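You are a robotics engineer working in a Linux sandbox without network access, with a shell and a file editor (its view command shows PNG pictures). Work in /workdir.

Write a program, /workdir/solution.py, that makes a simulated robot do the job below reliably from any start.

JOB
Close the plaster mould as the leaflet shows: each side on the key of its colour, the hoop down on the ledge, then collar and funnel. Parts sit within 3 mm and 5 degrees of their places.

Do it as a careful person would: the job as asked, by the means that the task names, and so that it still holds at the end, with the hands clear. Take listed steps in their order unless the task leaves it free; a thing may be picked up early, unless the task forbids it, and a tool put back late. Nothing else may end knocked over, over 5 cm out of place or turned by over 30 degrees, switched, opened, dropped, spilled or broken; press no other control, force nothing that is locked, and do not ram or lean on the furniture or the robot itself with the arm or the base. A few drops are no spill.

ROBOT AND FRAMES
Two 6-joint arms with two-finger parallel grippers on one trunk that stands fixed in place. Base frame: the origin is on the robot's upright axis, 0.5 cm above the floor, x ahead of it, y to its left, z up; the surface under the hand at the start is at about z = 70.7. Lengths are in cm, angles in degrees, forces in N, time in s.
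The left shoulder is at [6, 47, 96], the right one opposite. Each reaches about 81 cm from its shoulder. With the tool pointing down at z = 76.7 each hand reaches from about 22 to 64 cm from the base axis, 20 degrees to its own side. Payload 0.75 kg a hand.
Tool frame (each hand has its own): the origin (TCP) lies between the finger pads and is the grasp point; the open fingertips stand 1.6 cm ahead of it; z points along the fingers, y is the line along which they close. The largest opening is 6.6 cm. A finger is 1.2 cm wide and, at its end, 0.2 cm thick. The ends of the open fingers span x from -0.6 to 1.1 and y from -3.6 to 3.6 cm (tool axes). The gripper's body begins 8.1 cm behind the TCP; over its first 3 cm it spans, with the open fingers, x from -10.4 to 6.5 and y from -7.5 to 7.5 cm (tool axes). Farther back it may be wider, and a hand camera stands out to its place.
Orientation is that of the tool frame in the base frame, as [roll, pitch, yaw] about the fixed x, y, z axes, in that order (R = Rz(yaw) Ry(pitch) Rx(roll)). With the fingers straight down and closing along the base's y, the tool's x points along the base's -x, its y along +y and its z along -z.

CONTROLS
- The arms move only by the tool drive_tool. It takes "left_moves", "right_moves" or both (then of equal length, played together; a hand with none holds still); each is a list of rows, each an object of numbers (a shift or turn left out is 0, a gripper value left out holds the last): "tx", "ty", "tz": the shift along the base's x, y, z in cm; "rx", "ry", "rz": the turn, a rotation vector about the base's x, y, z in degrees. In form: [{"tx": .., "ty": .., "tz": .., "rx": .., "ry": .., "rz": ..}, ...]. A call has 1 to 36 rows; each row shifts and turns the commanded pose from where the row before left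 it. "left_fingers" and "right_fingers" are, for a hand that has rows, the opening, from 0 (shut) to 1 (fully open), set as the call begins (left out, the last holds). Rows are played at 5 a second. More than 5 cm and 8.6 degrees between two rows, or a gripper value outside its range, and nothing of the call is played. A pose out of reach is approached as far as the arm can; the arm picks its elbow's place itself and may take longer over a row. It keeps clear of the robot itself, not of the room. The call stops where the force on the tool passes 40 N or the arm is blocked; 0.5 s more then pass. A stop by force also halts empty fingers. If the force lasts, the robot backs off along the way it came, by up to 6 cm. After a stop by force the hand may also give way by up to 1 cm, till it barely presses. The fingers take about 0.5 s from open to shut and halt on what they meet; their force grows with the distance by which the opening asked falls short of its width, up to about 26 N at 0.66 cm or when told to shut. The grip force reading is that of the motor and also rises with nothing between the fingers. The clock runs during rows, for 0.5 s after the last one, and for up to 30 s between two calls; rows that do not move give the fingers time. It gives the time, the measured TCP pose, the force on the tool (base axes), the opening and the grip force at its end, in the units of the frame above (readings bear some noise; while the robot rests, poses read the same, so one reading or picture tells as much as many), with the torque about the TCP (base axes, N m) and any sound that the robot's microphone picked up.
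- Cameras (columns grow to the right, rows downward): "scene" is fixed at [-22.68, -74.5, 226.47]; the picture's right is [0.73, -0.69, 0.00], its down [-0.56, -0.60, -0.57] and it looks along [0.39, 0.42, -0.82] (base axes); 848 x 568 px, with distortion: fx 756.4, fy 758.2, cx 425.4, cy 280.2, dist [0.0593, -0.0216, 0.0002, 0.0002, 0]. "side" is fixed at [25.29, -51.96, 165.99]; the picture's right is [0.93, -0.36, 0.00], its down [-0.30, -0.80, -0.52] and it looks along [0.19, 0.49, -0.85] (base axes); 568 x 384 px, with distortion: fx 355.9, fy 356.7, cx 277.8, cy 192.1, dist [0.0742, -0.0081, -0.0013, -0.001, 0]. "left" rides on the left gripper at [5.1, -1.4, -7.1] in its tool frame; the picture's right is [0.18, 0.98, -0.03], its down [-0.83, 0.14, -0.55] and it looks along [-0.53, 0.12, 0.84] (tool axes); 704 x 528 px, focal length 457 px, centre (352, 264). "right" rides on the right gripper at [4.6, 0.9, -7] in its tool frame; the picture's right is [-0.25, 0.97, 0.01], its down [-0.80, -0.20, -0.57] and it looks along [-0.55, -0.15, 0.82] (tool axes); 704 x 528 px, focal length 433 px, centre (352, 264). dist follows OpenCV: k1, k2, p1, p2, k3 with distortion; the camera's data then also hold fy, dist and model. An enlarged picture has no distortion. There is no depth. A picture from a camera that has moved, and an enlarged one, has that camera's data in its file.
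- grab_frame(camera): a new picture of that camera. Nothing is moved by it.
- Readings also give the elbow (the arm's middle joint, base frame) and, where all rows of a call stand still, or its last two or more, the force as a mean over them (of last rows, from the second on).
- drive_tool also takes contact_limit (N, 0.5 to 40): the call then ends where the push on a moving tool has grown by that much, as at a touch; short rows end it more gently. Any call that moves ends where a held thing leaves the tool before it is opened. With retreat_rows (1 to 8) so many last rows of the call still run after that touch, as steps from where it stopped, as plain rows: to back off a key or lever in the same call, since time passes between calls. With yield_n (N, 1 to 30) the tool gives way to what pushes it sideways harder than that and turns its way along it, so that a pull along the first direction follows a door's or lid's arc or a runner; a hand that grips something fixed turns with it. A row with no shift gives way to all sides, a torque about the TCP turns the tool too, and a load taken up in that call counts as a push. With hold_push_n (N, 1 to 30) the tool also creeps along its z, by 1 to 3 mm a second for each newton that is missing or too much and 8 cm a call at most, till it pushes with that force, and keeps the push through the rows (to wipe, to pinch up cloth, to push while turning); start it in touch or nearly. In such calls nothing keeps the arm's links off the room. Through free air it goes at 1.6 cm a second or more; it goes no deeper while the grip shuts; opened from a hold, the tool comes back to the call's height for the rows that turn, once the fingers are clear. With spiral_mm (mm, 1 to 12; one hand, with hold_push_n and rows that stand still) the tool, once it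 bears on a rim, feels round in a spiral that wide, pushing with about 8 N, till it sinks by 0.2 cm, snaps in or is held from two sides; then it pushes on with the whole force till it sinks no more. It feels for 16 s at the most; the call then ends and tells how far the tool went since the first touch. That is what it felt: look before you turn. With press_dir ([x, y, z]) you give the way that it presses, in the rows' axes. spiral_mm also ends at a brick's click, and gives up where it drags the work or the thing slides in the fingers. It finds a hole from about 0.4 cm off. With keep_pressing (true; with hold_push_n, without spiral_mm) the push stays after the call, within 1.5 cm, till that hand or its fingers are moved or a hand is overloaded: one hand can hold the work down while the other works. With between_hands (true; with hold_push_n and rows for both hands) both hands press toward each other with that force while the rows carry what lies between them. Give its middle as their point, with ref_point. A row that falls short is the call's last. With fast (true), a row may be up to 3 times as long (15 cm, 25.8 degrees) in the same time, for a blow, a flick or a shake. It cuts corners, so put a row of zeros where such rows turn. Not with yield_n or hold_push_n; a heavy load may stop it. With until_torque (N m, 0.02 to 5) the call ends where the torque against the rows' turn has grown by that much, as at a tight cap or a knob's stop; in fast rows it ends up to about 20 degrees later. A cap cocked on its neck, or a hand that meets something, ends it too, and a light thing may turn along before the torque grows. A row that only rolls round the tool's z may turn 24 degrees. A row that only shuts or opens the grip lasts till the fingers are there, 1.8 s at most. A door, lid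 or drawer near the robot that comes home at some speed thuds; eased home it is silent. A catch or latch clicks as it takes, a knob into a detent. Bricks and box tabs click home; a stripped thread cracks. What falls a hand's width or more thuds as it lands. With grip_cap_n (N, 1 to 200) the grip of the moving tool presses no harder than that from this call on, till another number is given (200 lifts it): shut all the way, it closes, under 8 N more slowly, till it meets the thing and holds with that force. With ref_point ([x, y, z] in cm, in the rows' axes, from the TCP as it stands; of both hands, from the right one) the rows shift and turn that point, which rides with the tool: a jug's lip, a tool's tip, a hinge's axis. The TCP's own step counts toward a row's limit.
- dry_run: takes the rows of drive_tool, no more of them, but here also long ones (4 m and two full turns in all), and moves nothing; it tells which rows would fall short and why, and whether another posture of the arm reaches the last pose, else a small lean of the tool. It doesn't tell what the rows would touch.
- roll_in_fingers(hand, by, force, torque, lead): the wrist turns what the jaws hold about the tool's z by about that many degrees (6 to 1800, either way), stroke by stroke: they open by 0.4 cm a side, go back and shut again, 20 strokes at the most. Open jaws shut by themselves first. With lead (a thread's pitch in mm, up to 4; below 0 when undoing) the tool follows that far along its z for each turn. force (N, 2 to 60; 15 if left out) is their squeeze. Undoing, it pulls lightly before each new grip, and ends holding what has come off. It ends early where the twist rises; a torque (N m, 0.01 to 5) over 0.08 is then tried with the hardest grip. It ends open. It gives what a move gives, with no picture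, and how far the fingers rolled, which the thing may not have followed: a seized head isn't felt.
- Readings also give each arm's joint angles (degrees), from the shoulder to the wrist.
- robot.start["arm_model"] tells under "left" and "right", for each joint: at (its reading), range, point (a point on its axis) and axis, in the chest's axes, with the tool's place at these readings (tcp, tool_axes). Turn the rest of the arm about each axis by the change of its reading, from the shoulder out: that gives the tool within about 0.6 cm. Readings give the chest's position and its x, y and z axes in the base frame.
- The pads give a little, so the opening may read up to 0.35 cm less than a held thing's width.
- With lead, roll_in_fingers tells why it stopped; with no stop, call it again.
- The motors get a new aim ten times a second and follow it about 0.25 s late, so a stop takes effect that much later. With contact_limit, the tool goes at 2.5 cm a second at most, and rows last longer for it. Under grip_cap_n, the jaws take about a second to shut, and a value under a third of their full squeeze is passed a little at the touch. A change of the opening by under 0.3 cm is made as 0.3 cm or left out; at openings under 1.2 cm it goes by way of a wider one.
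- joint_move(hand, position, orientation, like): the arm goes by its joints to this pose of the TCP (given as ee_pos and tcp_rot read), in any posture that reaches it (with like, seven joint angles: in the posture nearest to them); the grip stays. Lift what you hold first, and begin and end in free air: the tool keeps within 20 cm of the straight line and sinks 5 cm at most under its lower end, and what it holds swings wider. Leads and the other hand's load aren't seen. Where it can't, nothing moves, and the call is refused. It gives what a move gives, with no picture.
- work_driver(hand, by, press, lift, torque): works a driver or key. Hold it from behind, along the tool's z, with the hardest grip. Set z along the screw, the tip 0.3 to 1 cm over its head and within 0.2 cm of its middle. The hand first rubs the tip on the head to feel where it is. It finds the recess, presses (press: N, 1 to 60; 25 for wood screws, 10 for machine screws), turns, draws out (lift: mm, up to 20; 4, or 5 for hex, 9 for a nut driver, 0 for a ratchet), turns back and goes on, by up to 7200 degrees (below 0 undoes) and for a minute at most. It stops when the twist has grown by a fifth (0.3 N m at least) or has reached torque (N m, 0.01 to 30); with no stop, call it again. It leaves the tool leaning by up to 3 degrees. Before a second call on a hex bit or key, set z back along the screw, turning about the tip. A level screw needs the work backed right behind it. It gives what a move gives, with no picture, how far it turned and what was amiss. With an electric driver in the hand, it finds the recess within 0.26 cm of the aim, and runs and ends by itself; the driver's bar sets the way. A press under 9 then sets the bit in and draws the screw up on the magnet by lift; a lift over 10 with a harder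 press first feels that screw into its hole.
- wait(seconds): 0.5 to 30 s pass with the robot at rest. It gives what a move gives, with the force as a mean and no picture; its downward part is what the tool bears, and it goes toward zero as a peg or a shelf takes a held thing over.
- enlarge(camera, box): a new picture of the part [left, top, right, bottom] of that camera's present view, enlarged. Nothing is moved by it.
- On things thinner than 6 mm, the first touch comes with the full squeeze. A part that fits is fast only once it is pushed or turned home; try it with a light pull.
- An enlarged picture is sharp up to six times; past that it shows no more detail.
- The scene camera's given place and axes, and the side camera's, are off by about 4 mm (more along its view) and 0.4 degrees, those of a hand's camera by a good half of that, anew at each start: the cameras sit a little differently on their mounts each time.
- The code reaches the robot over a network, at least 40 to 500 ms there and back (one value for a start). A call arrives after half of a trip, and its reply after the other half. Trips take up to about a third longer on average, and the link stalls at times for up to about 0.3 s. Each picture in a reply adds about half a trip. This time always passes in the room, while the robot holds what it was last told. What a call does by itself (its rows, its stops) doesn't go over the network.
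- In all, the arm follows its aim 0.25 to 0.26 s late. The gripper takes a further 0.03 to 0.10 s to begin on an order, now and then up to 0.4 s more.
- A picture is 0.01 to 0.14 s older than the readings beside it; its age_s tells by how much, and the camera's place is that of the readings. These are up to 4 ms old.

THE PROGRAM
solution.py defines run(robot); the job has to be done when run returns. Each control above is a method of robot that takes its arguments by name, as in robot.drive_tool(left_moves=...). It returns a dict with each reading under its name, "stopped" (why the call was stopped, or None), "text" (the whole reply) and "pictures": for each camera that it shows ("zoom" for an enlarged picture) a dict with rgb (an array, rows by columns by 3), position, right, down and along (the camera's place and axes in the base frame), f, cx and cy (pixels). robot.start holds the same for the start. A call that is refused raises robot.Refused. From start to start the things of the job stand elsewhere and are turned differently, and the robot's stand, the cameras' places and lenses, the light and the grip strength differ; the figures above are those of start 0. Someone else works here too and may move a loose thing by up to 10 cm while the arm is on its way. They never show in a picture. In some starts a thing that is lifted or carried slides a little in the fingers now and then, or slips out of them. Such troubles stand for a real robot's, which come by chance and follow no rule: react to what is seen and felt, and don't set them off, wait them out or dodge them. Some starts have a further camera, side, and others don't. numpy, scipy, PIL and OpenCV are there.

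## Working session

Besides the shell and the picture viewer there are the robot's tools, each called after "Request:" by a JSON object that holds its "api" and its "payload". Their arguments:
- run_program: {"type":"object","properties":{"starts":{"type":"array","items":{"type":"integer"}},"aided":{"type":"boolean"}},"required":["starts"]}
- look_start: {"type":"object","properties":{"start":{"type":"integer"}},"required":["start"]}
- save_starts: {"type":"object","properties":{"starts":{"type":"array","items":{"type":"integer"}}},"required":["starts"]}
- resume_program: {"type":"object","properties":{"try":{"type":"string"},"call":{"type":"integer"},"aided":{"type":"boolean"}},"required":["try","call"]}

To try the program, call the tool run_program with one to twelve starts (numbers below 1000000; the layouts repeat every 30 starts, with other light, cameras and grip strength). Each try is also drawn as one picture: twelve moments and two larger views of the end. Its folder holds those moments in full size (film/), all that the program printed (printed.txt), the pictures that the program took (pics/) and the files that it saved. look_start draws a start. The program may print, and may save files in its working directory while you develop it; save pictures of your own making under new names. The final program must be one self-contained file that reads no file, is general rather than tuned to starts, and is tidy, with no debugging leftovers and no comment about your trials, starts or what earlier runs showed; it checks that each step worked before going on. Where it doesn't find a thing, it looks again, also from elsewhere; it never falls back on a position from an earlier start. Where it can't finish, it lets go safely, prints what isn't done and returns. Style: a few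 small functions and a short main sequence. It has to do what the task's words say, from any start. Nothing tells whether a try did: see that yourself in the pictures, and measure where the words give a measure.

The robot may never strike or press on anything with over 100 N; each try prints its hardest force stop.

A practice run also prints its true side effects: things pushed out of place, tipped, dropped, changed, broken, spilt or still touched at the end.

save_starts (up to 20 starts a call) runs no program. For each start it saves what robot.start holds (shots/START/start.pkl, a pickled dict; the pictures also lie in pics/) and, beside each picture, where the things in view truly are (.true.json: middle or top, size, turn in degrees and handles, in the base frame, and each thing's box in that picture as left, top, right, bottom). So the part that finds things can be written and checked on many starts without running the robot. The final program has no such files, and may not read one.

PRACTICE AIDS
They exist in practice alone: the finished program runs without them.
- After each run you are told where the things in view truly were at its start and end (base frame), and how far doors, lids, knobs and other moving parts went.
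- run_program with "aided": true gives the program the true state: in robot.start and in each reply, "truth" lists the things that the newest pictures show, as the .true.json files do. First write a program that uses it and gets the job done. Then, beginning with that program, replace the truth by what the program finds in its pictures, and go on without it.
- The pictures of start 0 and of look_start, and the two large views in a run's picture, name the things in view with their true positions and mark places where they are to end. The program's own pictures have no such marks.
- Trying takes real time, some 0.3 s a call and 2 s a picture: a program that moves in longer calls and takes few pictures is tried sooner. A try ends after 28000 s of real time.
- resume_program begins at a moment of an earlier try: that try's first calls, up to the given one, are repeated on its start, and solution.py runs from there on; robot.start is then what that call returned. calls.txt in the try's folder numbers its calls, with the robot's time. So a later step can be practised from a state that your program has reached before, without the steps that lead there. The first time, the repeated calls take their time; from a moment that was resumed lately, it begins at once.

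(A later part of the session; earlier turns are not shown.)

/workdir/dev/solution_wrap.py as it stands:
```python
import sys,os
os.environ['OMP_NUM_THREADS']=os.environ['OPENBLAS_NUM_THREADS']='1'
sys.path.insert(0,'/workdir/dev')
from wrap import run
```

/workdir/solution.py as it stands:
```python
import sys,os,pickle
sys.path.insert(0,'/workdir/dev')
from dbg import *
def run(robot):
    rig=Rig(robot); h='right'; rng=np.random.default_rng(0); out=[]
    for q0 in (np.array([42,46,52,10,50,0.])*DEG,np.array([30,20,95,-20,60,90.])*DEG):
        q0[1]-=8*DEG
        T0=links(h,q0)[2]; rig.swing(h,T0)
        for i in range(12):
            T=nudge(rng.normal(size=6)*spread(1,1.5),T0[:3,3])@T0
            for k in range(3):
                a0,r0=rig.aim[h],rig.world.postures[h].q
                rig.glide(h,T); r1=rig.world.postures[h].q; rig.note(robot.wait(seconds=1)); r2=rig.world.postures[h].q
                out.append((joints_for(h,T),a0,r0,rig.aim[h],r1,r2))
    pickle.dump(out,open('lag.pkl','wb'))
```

```bash
cd /workdir && cp dev/solution_wrap.py solution.py && wc -l src/*.py && cat src/a_geometry.py src/b_views.py
```

```text
  304 src/a_geometry.py
   81 src/b_views.py
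  346 src/c_world.py
  332 src/d_plan.py
  241 src/e_rig.py
  166 src/f_job.py
 1470 total
"""Close the plaster mould: four sides on their keys, then hoop, collar and funnel.

Models of the parts are fitted to the pictures by one Kalman filter, which also learns how the
cameras and arms are off. Each part is then carried to its seat by a planned chain of grips,
steered in by sight and checked. Lengths are in cm and angles in radians.
"""
import itertools
from collections import namedtuple
from functools import lru_cache

import cv2
import numpy as np
from numpy.linalg import inv, norm
from scipy.spatial import ConvexHull
from scipy.spatial.transform import Rotation

DEG = np.pi / 180
X, Y, Z = range(3)
HANDS = ("left", "right")
OTHER = {"left": "right", "right": "left"}
SIGN = {"left": 1, "right": -1}
SIDES = ("red", "blue", "green", "black")
ORDER = SIDES + ("hoop", "collar", "funnel")


class Setback(Exception):
    """A step did not work out."""


# ---------------------------------------------------------------- poses

def unit(v):
    return v / np.maximum(norm(v, axis=-1, keepdims=True), 1e-12)


def pose(offset, turn=(0, 0, 0)):
    """4x4 poses from shifts and rotation vectors."""
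    offset, turn = np.broadcast_arrays(np.array(offset, float), np.array(turn, float))
    T = np.tile(np.eye(4), offset.shape[:-1] + (1, 1))
    T[..., :3, :3] = Rotation.from_rotvec(turn.reshape(-1, 3).copy()).as_matrix().reshape(T[..., :3, :3].shape)
    T[..., :3, 3] = offset
    return T


def shift(x=0.0, y=0.0, z=0.0):
    T = np.eye(4)
    T[:3, 3] = x, y, z
    return T


def rot(axis, angle):
    i, j = (axis + 1) % 3, (axis + 2) % 3
    T = np.tile(np.eye(4), np.shape(angle) + (1, 1))
    T[..., i, i] = T[..., j, j] = np.cos(angle)
    T[..., j, i], T[..., i, j] = np.sin(angle), -np.sin(angle)
    return T


def apply(T, points):
    """Points (n, 3) carried by each of the poses T."""
    return points @ np.swapaxes(T[..., :3, :3], -1, -2) + T[..., None, :3, 3]


def at(T, point):
    return T[..., :3, :3] @ point + T[..., :3, 3]


def local(T, points):
    """Points of the base frame, seen from the single pose T."""
    return (points - T[:3, 3]) @ T[:3, :3]


def nudge(twist, centre):
    """The motion that shifts by twist[:3] and turns by twist[3:] about a centre."""
    return pose(twist[..., :3] + centre, twist[..., 3:]) @ shift(*-centre)


def twist_between(A, B, centre):
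    """The twist about a centre that carries pose A to pose B."""
    M = B @ inv(A)
    return np.r_[at(M, centre) - centre, cv2.Rodrigues(M[:3, :3])[0].ravel()]


def box(xs, ys, zs):
    return np.array(list(itertools.product(xs, ys, zs)), float)


def thin(items, count):
    """At most count of the items, evenly picked."""
    return items[np.linspace(0, len(items) - 1, min(count, len(items))).astype(int)]


# ---------------------------------------------------------------- shapes

class Hull:
    """A convex body."""

    def __init__(self, corners):
        self.corners = corners
        planes = np.unique(ConvexHull(corners).equations.round(5), axis=0)
        self.normals, self.offsets = planes[:, :3], planes[:, 3]

    def distance(self, points):
        return (points @ self.normals.T + self.offsets).max(-1)

    def hides(self, points, eye, margin):
        """Which points the body, grown by a margin, hides from the eye."""
        height = points @ self.normals.T + self.offsets - margin
        rate = (eye - points) @ self.normals.T + 1e-9
        enter = np.where(rate < 0, -height / rate, 0).max(1)
        leave = np.where(rate > 0, -height / rate, 1).min(1)
        return enter < leave


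COLOURS = ("plaster",) + SIDES + ("orange", "sky", "unknown")
BLOCK_FACES = ([3, 2, 1, 0], [4, 5, 6, 7], [0, 1, 5, 4], [1, 2, 6, 5], [2, 3, 7, 6], [3, 0, 4, 7])
FULL_TURN = np.arange(0, 360, 6.0)


def block(bearing, bottom, top):
    """Corners of a radial block; each end is (inner r, outer r, inner half-width, outer half-width, z)."""
    corners = [p for r0, r1, w0, w1, z in (bottom, top)
               for p in ((r0, -w0, z), (r1, -w1, z), (r1, w1, z), (r0, w0, z))]
    return apply(rot(Z, bearing * DEG), np.array(corners))


class Shape:
    """A part at scale 1: an (r, z) profile swept about z, with blocks on it."""

    def __init__(self, colour, profile, bearings=FULL_TURN, paint=None, blocks=()):
        self.colour = COLOURS.index(colour)
        self.half_angle = None if bearings is FULL_TURN else bearings[-1] * DEG
        self.blocks = [Hull(corners) for corners, _ in blocks]
        self.tabulate(np.array(profile))
        corners, faces, colours = self.mesh(profile, bearings, paint or {}, blocks)
        normals = unit(np.array([np.cross(corners[f], np.roll(corners[f], -1, 0)).sum(0) for f in faces]))
        self.centre = (corners.min(0) + corners.max(0)) / 2
        self.radius = norm(corners - self.centre, axis=1).max()
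        self.sample_edges(corners, faces, normals, colours)
        known = np.flatnonzero(colours != COLOURS.index("unknown"))
        self.spots = np.array([corners[faces[i]].mean(0) for i in known])
        self.spot_normals, self.spot_colours = normals[known], colours[known]
        self.marks = (self.spot_colours != self.colour) | (known >= len(faces) - 6 * len(blocks))
        self.skin = self.edges[np.unique((self.edges / 1.2).round(), axis=0, return_index=True)[1]]
        self.aspects = {}

    def mesh(self, profile, bearings, paint, blocks):
        n, m = len(bearings), len(profile)
        corners = [(r * np.cos(a), r * np.sin(a), z) for a in bearings * DEG for r, z in profile]
        faces, colours = [], []
        for i, k in itertools.product(range(n - bool(self.half_angle)), range(m)):
            ahead, above = (i + 1) % n, (k + 1) % m
            faces.append([i * m + k, ahead * m + k, ahead * m + above, i * m + above])
            colours.append(paint.get((i, k)))
        if self.half_angle:
            faces += [list(range(m)), list(range(n * m - 1, (n - 1) * m - 1, -1))]
            colours += [None, None]
        for points, colour in blocks:
            faces += [[len(corners) + i for i in face] for face in BLOCK_FACES]
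            colours += [colour] * 6
            corners += list(points)
        return np.array(corners), faces, np.array([COLOURS.index(c) if c else self.colour for c in colours])

    def sample_edges(self, corners, faces, normals, colours):
        owner = {ends: i for i, face in enumerate(faces) for ends in zip(face, face[1:] + face[:1])}
        samples = []
        for (a, b), face in owner.items():
            length = norm(corners[a] - corners[b])
            if a < b and length > 0.12 and "unknown" not in (COLOURS[colours[face]], COLOURS[colours[owner[b, a]]]):
                count = max(1, round(length / 0.4))
                samples += [(a, b, face, owner[b, a], (k + 0.5) / count) for k in range(count)]
        samples = np.array(samples)
        a, b, left, right = samples[:, :4].T.astype(int)
        self.edges = corners[a] + (corners[b] - corners[a]) * samples[:, 4:]
        self.tangents = unit(corners[b] - corners[a])
        self.flanks = np.stack([normals[left], normals[right]])
        self.sharp = (self.flanks.prod(0).sum(1) < 0.8) | (colours[left] != colours[right])

    def tabulate(self, profile):
        """Signed distances to the profile, on a grid of 0.02 cm."""
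        profile[profile[:, 0] < 0.02, 0] = -1
        inside = np.zeros((1000, 1000), np.uint8)
        cv2.fillPoly(inside, [np.round((profile + (0, 6)) * 50 * 16).astype(np.int32)], 1, shift=4)
        self.table = (cv2.distanceTransform(1 - inside, cv2.DIST_L2, 5)
                      - cv2.distanceTransform(inside, cv2.DIST_L2, 5)) / 50

    def distance(self, points):
        x, y, z = np.moveaxis(points, -1, 0)
        d = self.table[np.clip((z + 6) * 50 + 0.5, 0, 999).astype(int),
                       np.minimum(np.hypot(x, y) * 50 + 0.5, 999).astype(int)]
        if self.half_angle:
            d = np.maximum(d, np.abs(y) * np.cos(self.half_angle) - x * np.sin(self.half_angle))
        for hull in self.blocks:
            d = np.minimum(d, hull.distance(points))
        return d

    def hides(self, points, eye):
        """Which points the part hides from the eye."""
        rays = unit(eye - points)
        nearest = np.maximum(((self.centre - points) * rays).sum(1), 0)
        near = norm(points + rays * nearest[:, None] - self.centre, axis=1) < self.radius
        steps = np.maximum(nearest[near, None] - self.radius, 0.1) + np.arange(0, 2 * self.radius, 0.25)
        near[near] = self.distance(points[near, None] + rays[near, None] * steps[..., None]).min(1) < -0.03
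        return near

    def aspect(self, eye):
        """Indices of the edge samples and of the surface spots that show from the eye."""
        facing = ((eye - self.edges) * self.flanks).sum(2) > 0
        edges = np.flatnonzero((facing[0] != facing[1]) | (facing[0] & self.sharp))
        edges = edges[~self.hides(self.edges[edges] + 0.06 * unit(self.flanks[:, edges].sum(0)), eye)]
        spots = np.flatnonzero((unit(eye - self.spots) * self.spot_normals).sum(1) > 0.2)
        return edges, spots[~self.hides(self.spots[spots] + 0.06 * self.spot_normals[spots], eye)]

    def rough_aspect(self, eye):
        """The aspect from about that direction, remembered."""
        key = tuple((unit(eye - self.centre) * 6).round())
        if key not in self.aspects:
            self.aspects[key] = self.aspect(self.centre + 12 * np.array(key))
        return self.aspects[key]


SEAT_BEARING = {"red": 45, "blue": 135, "green": 225, "black": 315}
STRIPE_BEARING = {"red": -22.5, "blue": -7.5, "green": 7.5, "black": 22.5}
FOOT_TOP, KEY_HEIGHT, LEDGE, SIDE_HEIGHT = 2.346, 0.845, 3.32, 8.048
COLLAR_SPIGOT, COLLAR_HEIGHT, FUNNEL_SPOUT, FUNNEL_HEIGHT = 0.624, 2.525, 1.33, 5.49


def side_shape(name=None):
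    """A side with the stripe of that colour, or a plain one."""
    profile = [(2.846, 0), (4.3, 0), (6.054, 0), (6.054, 0.83), (6.054, LEDGE), (5.489, LEDGE), (5.489, 7.478),
               (5.3, SIDE_HEIGHT), (3.492, SIDE_HEIGHT), (3.474, 6.44), (3.439, 4.83), (3.347, 3.22), (3.125, 1.61)]
    if name is None:
        return Shape("plaster", profile, np.linspace(-44.49, 44.49, 16))
    middle = STRIPE_BEARING[name]
    before = round((middle + 45) / 6)
    bearings = np.r_[np.linspace(-44.49, middle - 6.57, before), middle, np.linspace(middle + 6.57, 44.49, 15 - before)]
    paint = {(i, k): name if k > 2 else "unknown" for i in (before - 1, before) for k in (1, 2, 3, 5, 7)}
    return Shape("plaster", profile, bearings, paint)


def make_shapes():
    keys = [(block(SEAT_BEARING[name] + STRIPE_BEARING[name], (4.647, 6.666, 0.539, 0.778, FOOT_TOP),
                   (4.866, 6.506, 0.386, 0.518, FOOT_TOP + KEY_HEIGHT)), name) for name in SIDES]
    ears = [(block(bearing, (5.95, 8.292, 0.641, 0.641, 0.072), (5.95, 8.292, 0.641, 0.641, 1.573)), "orange")
            for bearing in (0, 180)]
    shapes = {name: side_shape(name) for name in SIDES}
    shapes["side"] = side_shape()
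    shapes["foot"] = Shape("plaster", [(0.01, 0), (7, 0), (7, FOOT_TOP), (2.733, FOOT_TOP), (2.664, 2.981),
                                       (0.01, 2.981)], blocks=keys)
    shapes["hoop"] = Shape("orange", [(5.654, 0), (6.043, 0), (6.043, 1.673), (5.571, 1.673)], blocks=ears)
    shapes["collar"] = Shape("plaster", [(2.436, 0), (3.1, 0), (3.3, COLLAR_SPIGOT), (5.304, COLLAR_SPIGOT),
                                         (5.304, COLLAR_HEIGHT), (2.593, COLLAR_HEIGHT), (2.436, 2.268)])
    shapes["funnel"] = Shape("sky", [(2.062, 0), (2.266, 0), (2.266, FUNNEL_SPOUT), (3.1, FUNNEL_SPOUT), (4.545, 4.05),
                                     (4.545, FUNNEL_HEIGHT), (4.232, FUNNEL_HEIGHT), (4.232, 4.3), (2.55, 1.7),
                                     (2.062, 1.07)])
    return shapes


SHAPES = make_shapes()


# ---------------------------------------------------------------- the robot's body

UPPER_ARM, FOREARM, HAND_LENGTH, ELBOW_OFFSET = 30.59, 30.0, 19.98, 11.31 * DEG
FULL_GAP = 6.6
JOINT_LOW = np.array([-120, -95, 5, -150, 12, -170]) * DEG
JOINT_HIGH = np.array([120, 69, 170, 150, 122, 170]) * DEG
FINGER_SECTIONS = (  # z, x from, x to, y of the inner face, y of the back
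    (1.6, -0.15, 0.87, 0.0, 0.2), (0.0, -0.8, 1.1, 0.1, 0.85), (-2.5, -1.75, 1.95, 0.35, 1.9),
    (-5.0, -2.7, 2.8, 0.6, 2.6), (-7.3, -2.7, 2.0, 0.7, 2.65))
FINGER = np.array([p for z, x0, x1, inner, back in FINGER_SECTIONS
                   for p in ((x0, inner, z), (x1, inner, z), (0.8 * x1, back, z), (0.8 * x0, back, z))])
FINGERS = {side: Hull(FINGER * (1, side, 1)) for side in (1, -1)}
PALM = [Hull(box((-3.7, 1.9), (-7.5, 7.5), (-10, -7.3))), Hull(box((-2.7, 2.7), (-2.7, 2.7), (-22, -10))),
        Hull(box((-11.3, -2.7), (-2.6, 2.6), (-15, -9.5)))]
HAND_CAMERA = Hull(box((4.3, 6.5), (-2.2, 2.2), (-8.8, -6.8)))
UPPER_ARM_HULL = Hull(np.r_[box((-3, 3), (-4, 4), (0, 33)), box((9,), (-4, 4), (27, 33))])
FOREARM_HULL = Hull(box((-2.7, 2.7), (-3.2, 3.2), (-3, 32)))


def shoulder(hand):
    return np.array([6.0, 47.0 * SIGN[hand], 96.0])


def links(hand, q):
    """Poses of the upper arm, the forearm and the tool at the joint angles q."""
    q = np.moveaxis(q, -1, 0)
    upper = shift(*shoulder(hand)) @ rot(Z, q[0]) @ rot(Y, q[1])
    fore = upper @ shift(6, 0, 30) @ rot(Y, q[2])
    return upper, fore, fore @ shift(z=FOREARM) @ rot(Z, q[3]) @ rot(Y, q[4]) @ rot(Z, q[5]) @ shift(z=HAND_LENGTH)


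def joints_for(hand, T):
    """Joint angles that bring the tool to the poses T; out of reach, the elbow comes out straight."""
    wrist = T[..., :3, 3] - HAND_LENGTH * T[..., :3, 2] - shoulder(hand)
    reach = norm(wrist, axis=-1)
    bend = np.arccos(np.clip((reach ** 2 - UPPER_ARM ** 2 - FOREARM ** 2) / (2 * UPPER_ARM * FOREARM), -1, 1))
    waist = np.arctan2(wrist[..., 1], wrist[..., 0])
    lift = (np.arccos(wrist[..., 2] / reach) - ELBOW_OFFSET
            - np.arctan2(FOREARM * np.sin(bend), UPPER_ARM + FOREARM * np.cos(bend)))
    elbow = bend + ELBOW_OFFSET
    W = rot(Y, -lift - elbow) @ rot(Z, -waist) @ T
    return np.stack([waist, lift, elbow, np.arctan2(W[..., 1, 2], W[..., 0, 2]),
                     np.arccos(np.clip(W[..., 2, 2], -1, 1)), np.arctan2(W[..., 2, 1], -W[..., 2, 0])], -1)
# ---------------------------------------------------------------- pictures

Posture = namedtuple("Posture", "q gap")


def ramp(value, zero, one):
    return np.clip((value - zero) / (one - zero), 0, 1)


def white_of(rgb, fallback):
    """The colour of the whitest things in a picture, if it shows any."""
    pixels = rgb.reshape(-1, 3)[::7]
    white = np.median(pixels[pixels.min(1) >= np.percentile(pixels.min(1), 98.5)], axis=0)
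    return white if white.min() > max(0.75 * white.max(), 0.85 * fallback.min()) else fallback


def colour_maps(image):
    """How well each pixel of a white-balanced picture fits each of COLOURS."""
    r, g, b = cv2.split(image + 0.02)
    high, low = np.maximum(np.maximum(r, g), b), np.minimum(np.minimum(r, g), b)
    return np.stack([
        ramp(low / high, 0.69, 0.84) * ramp(r - 2 * np.maximum(b - r, -0.025), 0.32, 0.43),
        ramp(r / g, 1.5, 1.9) * ramp(b / g, 0.6, 0.8),
        ramp(b / r, 1.35, 1.7) * ramp(b / g, 1.15, 1.3),
        ramp(g / r, 1.15, 1.4) * ramp(g / b, 1.05, 1.2),
        ramp(high, 0.48, 0.36) * ramp(low / high, 0.55, 0.7),
        ramp(r / g, 1.36, 1.52) * ramp(r / b, 1.6, 2.0),
        ramp(b / r, 1.35, 1.65)])


class View:
    """One picture, with the postures of the arms when it was taken."""

    def __init__(self, camera, picture, postures, white):
        self.camera, self.postures = camera, postures
        self.image = cv2.GaussianBlur((picture["rgb"] / white).astype(np.float32), (0, 0), 0.8)
        self.size = np.array(self.image.shape[1::-1])
        self.f, self.centre = picture["f"], np.array([picture["cx"], picture["cy"]])
        axes = np.array([picture["right"], picture["down"], picture["along"]]).T
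        self.mount = pose(picture["position"], Rotation.from_matrix(axes).as_rotvec())
        if camera in HANDS:
            self.mount = inv(links(camera, postures[camera].q)[2]) @ self.mount
        self.colours = colour_maps(self.image)
        self.edge_maps = {}

    def pixels(self, points):
        """Picture places of points given in the camera's frame."""
        return points[..., :2] / np.maximum(points[..., 2:], 0.1) * self.f + self.centre

    def indices(self, points):
        uv = np.clip(self.pixels(points) + 0.5, 0, self.size - 1).astype(int)
        return uv[..., 1], uv[..., 0]

    def edge_distances(self, colour):
        """Pixel distances to the nearest edge beside that colour, for eight directions of its normal."""
        if colour not in self.edge_maps:
            slopes = np.stack([cv2.Sobel(self.image, -1, 1, 0), cv2.Sobel(self.image, -1, 0, 1)])
            dx, dy = np.take_along_axis(slopes, (slopes ** 2).sum(0).argmax(2)[None, ..., None], 3)[..., 0]
            edges = cv2.Canny(np.int16(dx * 1000), np.int16(dy * 1000), 80, 170, L2gradient=True) > 0
            edges &= cv2.dilate(self.colours[colour], np.ones((5, 5))) > 0.5
            direction = np.arctan2(dy[edges], dx[edges]) / np.pi * 8
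            blank = np.ones((8,) + edges.shape, np.uint8)
            blank[:, edges] = np.abs((direction - np.arange(8)[:, None] + 4) % 8 - 4) > 1
            self.edge_maps[colour] = np.stack([cv2.distanceTransform(b, cv2.DIST_L2, 3).clip(0, 255).round()
                                               .astype(np.uint8) for b in blank])
        return self.edge_maps[colour]

    def find_edges(self, uv, normals, spread, colour):
        """How far along its normal the likeliest edge lies from each place, and how clear it is."""
        reach = int(min(2.5 * spread + 3, 60))
        steps = np.arange(-reach, reach + 1.0)
        along = normals[:, ::-1] * (1, -1)
        lines = [np.float32(uv[:, None] + k * along[:, None] + normals[:, None] * steps[:, None]) for k in (0, -1.5, 1.5)]
        profile = sum(cv2.remap(self.image, line, None, cv2.INTER_LINEAR, None, cv2.BORDER_REPLICATE) for line in lines)
        beside = cv2.dilate(cv2.remap(self.colours[colour], lines[0], None, cv2.INTER_LINEAR), np.ones((1, 9)))
        slope = norm(np.gradient(profile / 3, axis=1), axis=2)
        before, here, after = slope[:, :-2], slope[:, 1:-1], slope[:, 2:]
        clarity = (here > before) * (here >= after) * beside[:, 1:-1] * ramp(here, 0.008, 0.04)
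        offset = steps[1:-1] + 0.5 * (before - after) / np.minimum(before - 2 * here + after, -1e-6)
        best = np.arange(len(uv)), (clarity * np.exp(-0.5 * (steps[1:-1] / (1.3 * spread + 1)) ** 2)).argmax(1)
        return offset[best].clip(-reach, reach), clarity[best]
```

```bash
cd /workdir && cat src/c_world.py
```

```text
# ---------------------------------------------------------------- what is where

def spread(distance, degrees):
    return np.repeat([distance, degrees * DEG], 3)


WORK_CENTRE = np.array([52.0, 0.0, 72.2])
BOARD_THICKNESS = 1.03
BOARD = Hull(box((-38, 38), (-12.3, 12.3), (-5, 0)))
LEAFLET = Hull(np.r_[box((-21.5, 21.5), (14.3, 31), (-1,)), box((-21.5, 21.5), (33.5, 35), (25.5,))])
JOINT_ERROR = np.array([1.0, 0.9, 1.5, 2.0, 2.5, 3.0]) * DEG
PRIOR = {"scene": spread(0.6, 0.4), "side": spread(0.6, 0.4), "scale": np.array([0.04]),
         **{hand: np.r_[JOINT_ERROR, spread(0.2, 0.3), spread(0.22, 0.3)] for hand in HANDS},
         **{name: spread(1, 10) for name in ("foot",) + ORDER}}


class World:
    """A Kalman filter over the poses and the scale of the parts and the errors of cameras and arms."""

    def __init__(self):
        ends = np.cumsum([len(s) for s in PRIOR.values()])
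        self.slots = {key: np.arange(end - len(s), end) for (key, s), end in zip(PRIOR.items(), ends)}
        self.x = np.zeros(ends[-1])
        self.P = np.diag(np.concatenate(list(PRIOR.values())) ** 2)
        self.postures, self.anchors, self.holders = {}, {}, {}
        self.board, self.leaflet = shift(*WORK_CENTRE) @ rot(Z, -90 * DEG), None

    @property
    def scale(self):
        return 1.03 + self.error("scale")[0]

    def error(self, key):
        return self.x[self.slots[key]]

    def loosen(self, key, amount):
        slots = self.slots[key][:len(amount)]
        self.P[slots, slots] += amount ** 2

    def put(self, name, T, amount, hand=None):
        """Start afresh with a part at the pose T; with a hand, it rides along with that hand."""
        self.anchors[name], self.holders[name] = inv(self.tool(hand)) @ T if hand else T, hand
        slots = self.slots[name]
        self.x[slots] = self.P[slots] = self.P[:, slots] = 0
        self.loosen(name, amount)

    def forget(self, name):
        self.anchors.pop(name, None)
        self.holders.pop(name, None)

    def held_by(self, hand):
        return next((name for name, holder in self.holders.items() if holder == hand), None)

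    def arm(self, hand, q):
        base = nudge(self.error(hand)[6:12], WORK_CENTRE)
        return [base @ T for T in links(hand, q + self.error(hand)[:6])]

    def tool(self, hand, q=None):
        return self.arm(hand, self.postures[hand].q if q is None else q)[2]

    def joints(self, hand, T):
        """The joint readings at which the tool is truly at the poses T."""
        return joints_for(hand, inv(nudge(self.error(hand)[6:12], WORK_CENTRE)) @ T) - self.error(hand)[:6]

    def camera(self, view):
        error = self.error(view.camera)
        mount = view.mount @ pose(error[-6:-3], error[-3:])
        return self.tool(view.camera, view.postures[view.camera].q) @ mount if view.camera in HANDS else mount

    def pose_of(self, name):
        T = self.anchors[name] @ nudge(self.error(name), SHAPES[name].centre)
        return self.tool(self.holders[name]) @ T if self.holders[name] else T

    def middle(self, name, T=None):
        return at(self.pose_of(name) if T is None else T, SHAPES[name].centre * self.scale)

    def hulls(self, hand, posture):
        """The arm's convex pieces with their poses: two fingers, then the rest."""
        upper, fore, tool = self.arm(hand, posture.q)
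        return ([(hull, tool @ shift(y=side * posture.gap / 2)) for side, hull in FINGERS.items()]
                + [(hull, tool) for hull in PALM + [HAND_CAMERA]] + [(FOREARM_HULL, fore), (UPPER_ARM_HULL, upper)])

    def shows(self, view, points, but=None):
        """Which points lie in the picture and are hidden by nothing but the named part."""
        C, flat = self.camera(view), points.reshape(-1, 3)
        eye, seen = C[:3, 3], local(C, flat)
        uv = view.pixels(seen)
        free = (seen[:, 2] > 2) & (uv > 3).all(1) & (uv < view.size - 4).all(1)
        bodies = [] if self.leaflet is None else [(LEAFLET, self.leaflet, 0.5)]
        for hand, posture in view.postures.items():
            pieces = self.hulls(hand, posture)
            bodies += [(*piece, 0.15) for piece in pieces[:2]]
            bodies += [(*piece, 0.7) for piece in pieces[2:] if hand != view.camera]
        for hull, T, margin in bodies:
            free[free] = ~hull.hides(local(T, flat[free]), local(T, eye), margin)
        for name in self.anchors.keys() - {but}:
            T = self.pose_of(name)
            free[free] = ~SHAPES[name].hides(local(T, flat[free]) / self.scale, local(T, eye) / self.scale)
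        return free.reshape(points.shape[:-1])

    def jacobian(self, key, pose_now, centre):
        """The twist about a centre that a pose makes for each of the state's numbers under the key."""
        J, T = np.zeros((6, len(self.x))), pose_now()
        for i in self.slots[key]:
            self.x[i] += 1e-3
            J[:, i] = twist_between(T, pose_now(), centre) * 1e3
            self.x[i] -= 1e-3
        return J

    def outline(self, view, name):
        """Indices of the part's edge samples that show in the view."""
        T, shape = self.pose_of(name), SHAPES[name]
        edges = shape.aspect(local(T, self.camera(view)[:3, 3]) / self.scale)[0]
        return edges[self.shows(view, apply(T, shape.edges[edges] * self.scale), name)]

    def measure(self, view, name, edges, J, reach):
        """For edge samples: their gradients in the state, their offsets in the picture (cm), weights."""
        T, C, shape = self.pose_of(name), self.camera(view), SHAPES[name]
        points = apply(T, shape.edges[edges] * self.scale)
        seen = local(C, points)
        across = np.cross(seen, shape.tangents[edges] @ T[:3, :3].T @ C[:3, :3])
        across /= norm(across[:, :2], axis=1, keepdims=True) + 1e-9
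        gradient = across @ C[:3, :3].T
        H = np.c_[gradient, np.cross(points - WORK_CENTRE, gradient)] @ J
        H[:, self.slots["scale"][0]] = (gradient * (points - T[:3, 3])).sum(1) / self.scale
        pixel = seen[:, 2] / view.f
        doubt = min(np.sqrt(((H @ self.P) * H).sum(1).mean()) + 0.02, reach)
        offsets, clarity = view.find_edges(view.pixels(seen), across[:, :2], doubt / pixel.mean(), shape.colour)
        return H, offsets * pixel, clarity / max(1, clarity.sum() / 30), 0.025 + 0.4 * pixel

    def fit(self, views, prior=None):
        """Update the filter with the edges of all known parts; prior is the state before any rough alignment."""
        prior = self.x.copy() if prior is None else prior
        part_moves = {name: sum(self.jacobian(key, lambda: self.pose_of(name), WORK_CENTRE)
                                for key in (name, hand) if key) for name, hand in self.holders.items()}
        camera_moves = [self.jacobian(v.camera, lambda: self.camera(v), WORK_CENTRE) for v in views]
        known = information = inv(self.P)
        for step, reach in enumerate((0.35, 0.25, 0.16, 0.1, 0.06, 0.04)):
            if step % 3 == 0:
                sights = [(view, name, self.outline(view, name), J - K)
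                          for view, K in zip(views, camera_moves) for name, J in part_moves.items()]
            rows = [self.measure(*sight, reach) for sight in sights if len(sight[2]) >= 12]
            if not rows:
                break
            H, offsets, clarity, noise = map(np.concatenate, zip(*rows))
            wanted = offsets + H @ (self.x - prior)
            for slack in (reach, reach / 2, reach / 4):
                weights = clarity / noise ** 2 / (1 + ((wanted - H @ (self.x - prior)) / (noise + slack)) ** 2) ** 2
                information = known + (H.T * weights) @ H
                self.x = prior + np.linalg.solve(information, (H.T * weights) @ wanted)
        self.P = inv(information)
        self.P = (self.P + self.P.T) / 2


class Matcher:
    """Rates how well a shape fits some views, near each of several poses."""

    def __init__(self, world, views, kind, bases):
        self.shape, self.bases, self.sights = SHAPES[kind], bases, []
        self.centre = world.middle(kind, bases).mean(0)
        self.evidence, self.caution = np.zeros(len(bases)), 0.06 * len(views)
        for view in views:
            C = world.camera(view)
            aspects = [self.shape.rough_aspect(local(T, C[:3, 3])) for T in bases]
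            edges = np.array([np.resize(thin(e, 70), 70) for e, _ in aspects])
            spots = np.array([self.pick_spots(s) for _, s in aspects])
            points = apply(bases, np.hstack([self.shape.edges[edges], self.shape.spots[spots]]) * world.scale)
            showing = world.shows(view, points, kind)
            if showing.mean() > 0.1:
                tangents = self.shape.tangents[edges] @ np.swapaxes(bases[:, :3, :3], 1, 2) @ C[:3, :3]
                across = np.cross(local(C, points[:, :70]), tangents)
                directions = np.round(np.arctan2(across[..., 1], across[..., 0]) / np.pi * 8).astype(int) % 8
                self.sights.append((view, inv(C), points, showing, directions, self.shape.spot_colours[spots]))
                self.evidence += showing[:, :70].mean(1)

    def pick_spots(self, spots):
        return np.resize(np.r_[thin(spots[self.shape.marks[spots]], 10), thin(spots, 20)], 30)

    def __call__(self, moves, blur):
        """Scores from 0 to 1 for each base pose under each move; edges count if within about blur."""
        total = np.zeros((len(self.bases), moves.shape[-3]))
        for view, into_camera, points, showing, directions, colours in self.sights:
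            seen = apply(np.float32(into_camera @ moves), np.float32(points[:, None]))
            v, u = view.indices(seen)
            gaps = view.edge_distances(self.shape.colour)[directions[:, None], v[..., :70], u[..., :70]]
            near = 1 / (1 + (gaps / (0.7 + blur * view.f / max(seen[:, 0, :, 2].mean(), 1))) ** 2)
            right = view.colours[colours[:, None], v[..., 70:], u[..., 70:]] * showing[:, None, 70:]
            fill = (right.sum(2) + 0.5) / (showing[:, 70:].sum(1)[:, None] + 1)
            total += (near * showing[:, None, :70]).mean(2) * fill
        return total / (self.evidence[:, None] + self.caution + 1e-6)

    def climb(self, covariance, blur):
        """The best twist for each base pose, drawn from a covariance and narrowed down, and its score."""
        rng, count = np.random.default_rng(0), len(self.bases)
        best = np.zeros((count, 12, 6))
        for step in range(9):
            centred = best - best.mean(1, keepdims=True)
            root = np.linalg.cholesky(covariance * 0.3 ** step + np.swapaxes(centred, 1, 2) @ centred / 24)
            parents = np.repeat(best, 60 if step == 0 else 16, axis=1)
            twists = np.hstack([best, parents + rng.normal(size=parents.shape) @ np.swapaxes(root, 1, 2)])
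            scores = self(nudge(twists, self.centre), max(blur * 0.7 ** step, 0.12))
            odds = scores - 0.002 * ((twists @ inv(covariance)) * twists).sum(2)
            top = np.arange(count)[:, None], np.argsort(-odds, axis=1)[:, :12]
            best = twists[top]
        return best[:, 0], scores[top][:, 0]


def rate(world, views, name, T=None):
    """How well the part fits the views at a pose, and how much of it they show."""
    matcher = Matcher(world, views, name, (world.pose_of(name) if T is None else T)[None])
    return matcher(np.eye(4)[None], 0.12)[0, 0], matcher.evidence[0]


def refine(world, views, kind, poses, amount):
    """The score and the pose of the best fit near any of the poses."""
    for share in (1, 0.35):
        matcher = Matcher(world, views, kind, poses)
        twists, scores = matcher.climb(np.diag((amount * share) ** 2), amount[0] * share)
        poses = nudge(twists, matcher.centre) @ poses
        if kind in ("foot", "hoop") and share == 1 and len(poses) > 1:
            spun = poses[scores.argmax()] @ rot(Z, np.arange(0, 360, 5) * DEG)
            poses = spun[np.argsort(-Matcher(world, views, kind, spun)(np.eye(4)[None], 0.3)[:, 0])[:3]]
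    return scores.max(), poses[scores.argmax()]


def align(world, view):
    """Correct a camera roughly, by the known part that it shows best; says whether the view is of use."""
    matcher = max((Matcher(world, [view], name, world.pose_of(name)[None]) for name in world.anchors),
                  key=lambda m: m.evidence[0] * m.shape.radius)
    J = world.jacobian(view.camera, lambda: world.camera(view), matcher.centre)
    K = J - world.jacobian("foot", lambda: world.pose_of("foot"), matcher.centre)
    covariance = K @ world.P @ K.T
    doubt = np.sqrt(np.trace(covariance[:3, :3]))
    if doubt > 0.35 and matcher.evidence[0] > 0.35:
        twists, scores = matcher.climb(covariance * 1.5, min(doubt, 1.5))
        if scores[0] > 0.35:
            world.x -= world.P @ K.T @ np.linalg.solve(covariance, twists[0])
            return True
    return doubt < 0.6


# ---------------------------------------------------------------- finding things

SIDE_RESTS = (0, -93, 98)
REST_TILTS = {"side": SIDE_RESTS, "funnel": (0, 58, 180), "collar": (0, 180)}
YAW_STEPS = {"side": np.arange(0, 360, 15), "foot": np.arange(-10, 11, 10), "hoop": np.arange(0, 180, 30),
             "collar": np.zeros(1), "funnel": np.arange(0, 360, 20)}
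TABLE_GRID = np.stack(np.meshgrid(np.arange(-58, 58, 0.5), np.arange(-24, 32, 0.5), [1.2], indexing="ij"), -1)[:, :, 0]


def resting(world, kind, place, turns):
    """Poses of a part that rests, turned so against the board, with its middle over a place."""
    poses = world.board @ turns
    poses[:, :3, 3] += (*place[:2], world.board[2, 3] + 26) - world.middle(kind, poses)
    for _ in range(14):
        poses[:, 2, 3] -= clearance(world, apply(poses, SHAPES[kind].skin * world.scale), kind).min(1)
    return poses


def likely_places(world, views, kind):
    """Places on the table where the views agree on seeing the part's colour."""
    shape = SHAPES[kind]
    points = apply(world.board, TABLE_GRID)
    votes, voters = 0, 0.25 * len(views)
    for view in views:
        showing = world.shows(view, points)
        votes += showing * view.colours[shape.colour][view.indices(local(world.camera(view), points))]
        voters += showing
    width = {"hoop": 25, "foot": 21, "collar": 17}.get(kind, 9)
    agreement = (votes / voters) ** 2
    heat = cv2.blur(agreement, (width, width)) - cv2.blur(agreement, (3 * width, 3 * width))
    if kind == "foot":
        heat *= (np.abs(TABLE_GRID[..., :2]) < (32, 14)).all(2)
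    places, least = [], max(0.2 * heat.max(), 0.004)
    while heat.max() > least and len(places) < (40 if kind == "foot" else 16):
        places.append(points[np.unravel_index(heat.argmax(), heat.shape)])
        heat[norm(points - places[-1], axis=2) < 4.5] = 0
    return places


def candidates(world, views, kind, count, any_way_up=False):
    """Up to count distinct (score, pose) of a shape that rests on the table, the best first."""
    turns = np.concatenate([rot(Z, YAW_STEPS[kind] * DEG) @ rot(Y, tilt * DEG) for tilt in REST_TILTS.get(kind, (0,))])
    places = likely_places(world, views, kind)
    if any_way_up and kind != "foot":
        random_turns = Rotation.random(700 if kind == "side" else 150, random_state=0).as_rotvec()
        turns, places = np.vstack([turns, pose((0, 0, 0), random_turns)]), places[:4 * count]
    steps = np.linspace(-3, 3, 9)
    moves, rough = pose(box(steps, steps, (0,))), []
    for place in places:
        bases = resting(world, kind, place, turns)
        scores = Matcher(world, views, kind, bases)(moves, 0.5)
        top = np.argsort(-scores.max(1))[:6 if kind == "side" else 3]
        rough.append((scores.max(), moves[scores.argmax(1)[top]] @ bases[top]))
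    rough = sorted(rough, key=lambda r: -r[0])[:2 * count + 1]
    found = []
    for score, T in sorted((refine(world, views, kind, poses, spread(0.5, 7)) for _, poses in rough), key=lambda r: -r[0]):
        if score > 0.3 and all(norm(world.middle(kind, T) - world.middle(kind, U)) > 3.5 for _, U in found):
            found.append((score, T))
    return found[:count]


def stripe_shows(world, views, name, T):
    """How far a side at that pose bears the stripe of that name."""
    shape, hits = SHAPES[name], [0.0]
    for view in views:
        C = world.camera(view)
        spots = shape.aspect(local(T, C[:3, 3]) / world.scale)[1]
        points = apply(T, shape.spots[spots[shape.spot_colours[spots] != shape.colour]] * world.scale)
        where = view.indices(local(C, points[world.shows(view, points)]))
        hits += list(view.colours[COLOURS.index(name)][where])
    return np.mean(hits)


def find_foot(world, views):
    """Place the foot by the view that shows it best."""
    found = [hit for view in views for hit in candidates(world, [view], "foot", 1)]
    score, T = max(found, key=lambda hit: hit[0], default=(0, None))
    if score > 0.45:
        level = shift(*T[:3, 3]) @ rot(Z, np.arctan2(T[1, 0], T[0, 0]))
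        world.put("foot", level, np.array([2.5, 2.5, 1.5, 0.1 * DEG, 0.1 * DEG, 4 * DEG]))


def find_leaflet(world, views):
    """Find how far along the board the leaflet stands."""
    world.leaflet = None
    offsets = np.arange(-45, 45.1, 0.5)
    points = apply(world.board, np.array([[(x, 15 + 0.73 * z, z - 1) for z in range(4, 24, 2)] for x in offsets]))
    white = sum(world.shows(view, points) * (view.colours[0][view.indices(local(world.camera(view), points))] - 0.5)
                for view in views)
    world.leaflet = world.board @ shift(offsets[np.convolve(white.sum(1), np.ones(85), "same").argmax()])


def find_parts(world, views, any_way_up):
    """Search the views for the parts whose places aren't known."""
    for name in ("foot", "hoop", "funnel", "collar"):
        if name not in world.anchors:
            for _, T in candidates(world, views, name, 1, any_way_up):
                world.put(name, T, spread(0.3, 4))
    missing = [name for name in SIDES if name not in world.anchors]
    found = [(T, {name: stripe_shows(world, views, name, T) for name in missing})
             for _, T in (candidates(world, views, "side", len(missing), any_way_up) if missing else [])]
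    for T, stripes in sorted(found, key=lambda f: -max(f[1].values())):
        name = max(missing, key=stripes.get)
        if stripes[name] > 0.35 or len(missing) == 1:
            world.put(name, T, spread(0.3, 4))
            missing.remove(name)
```

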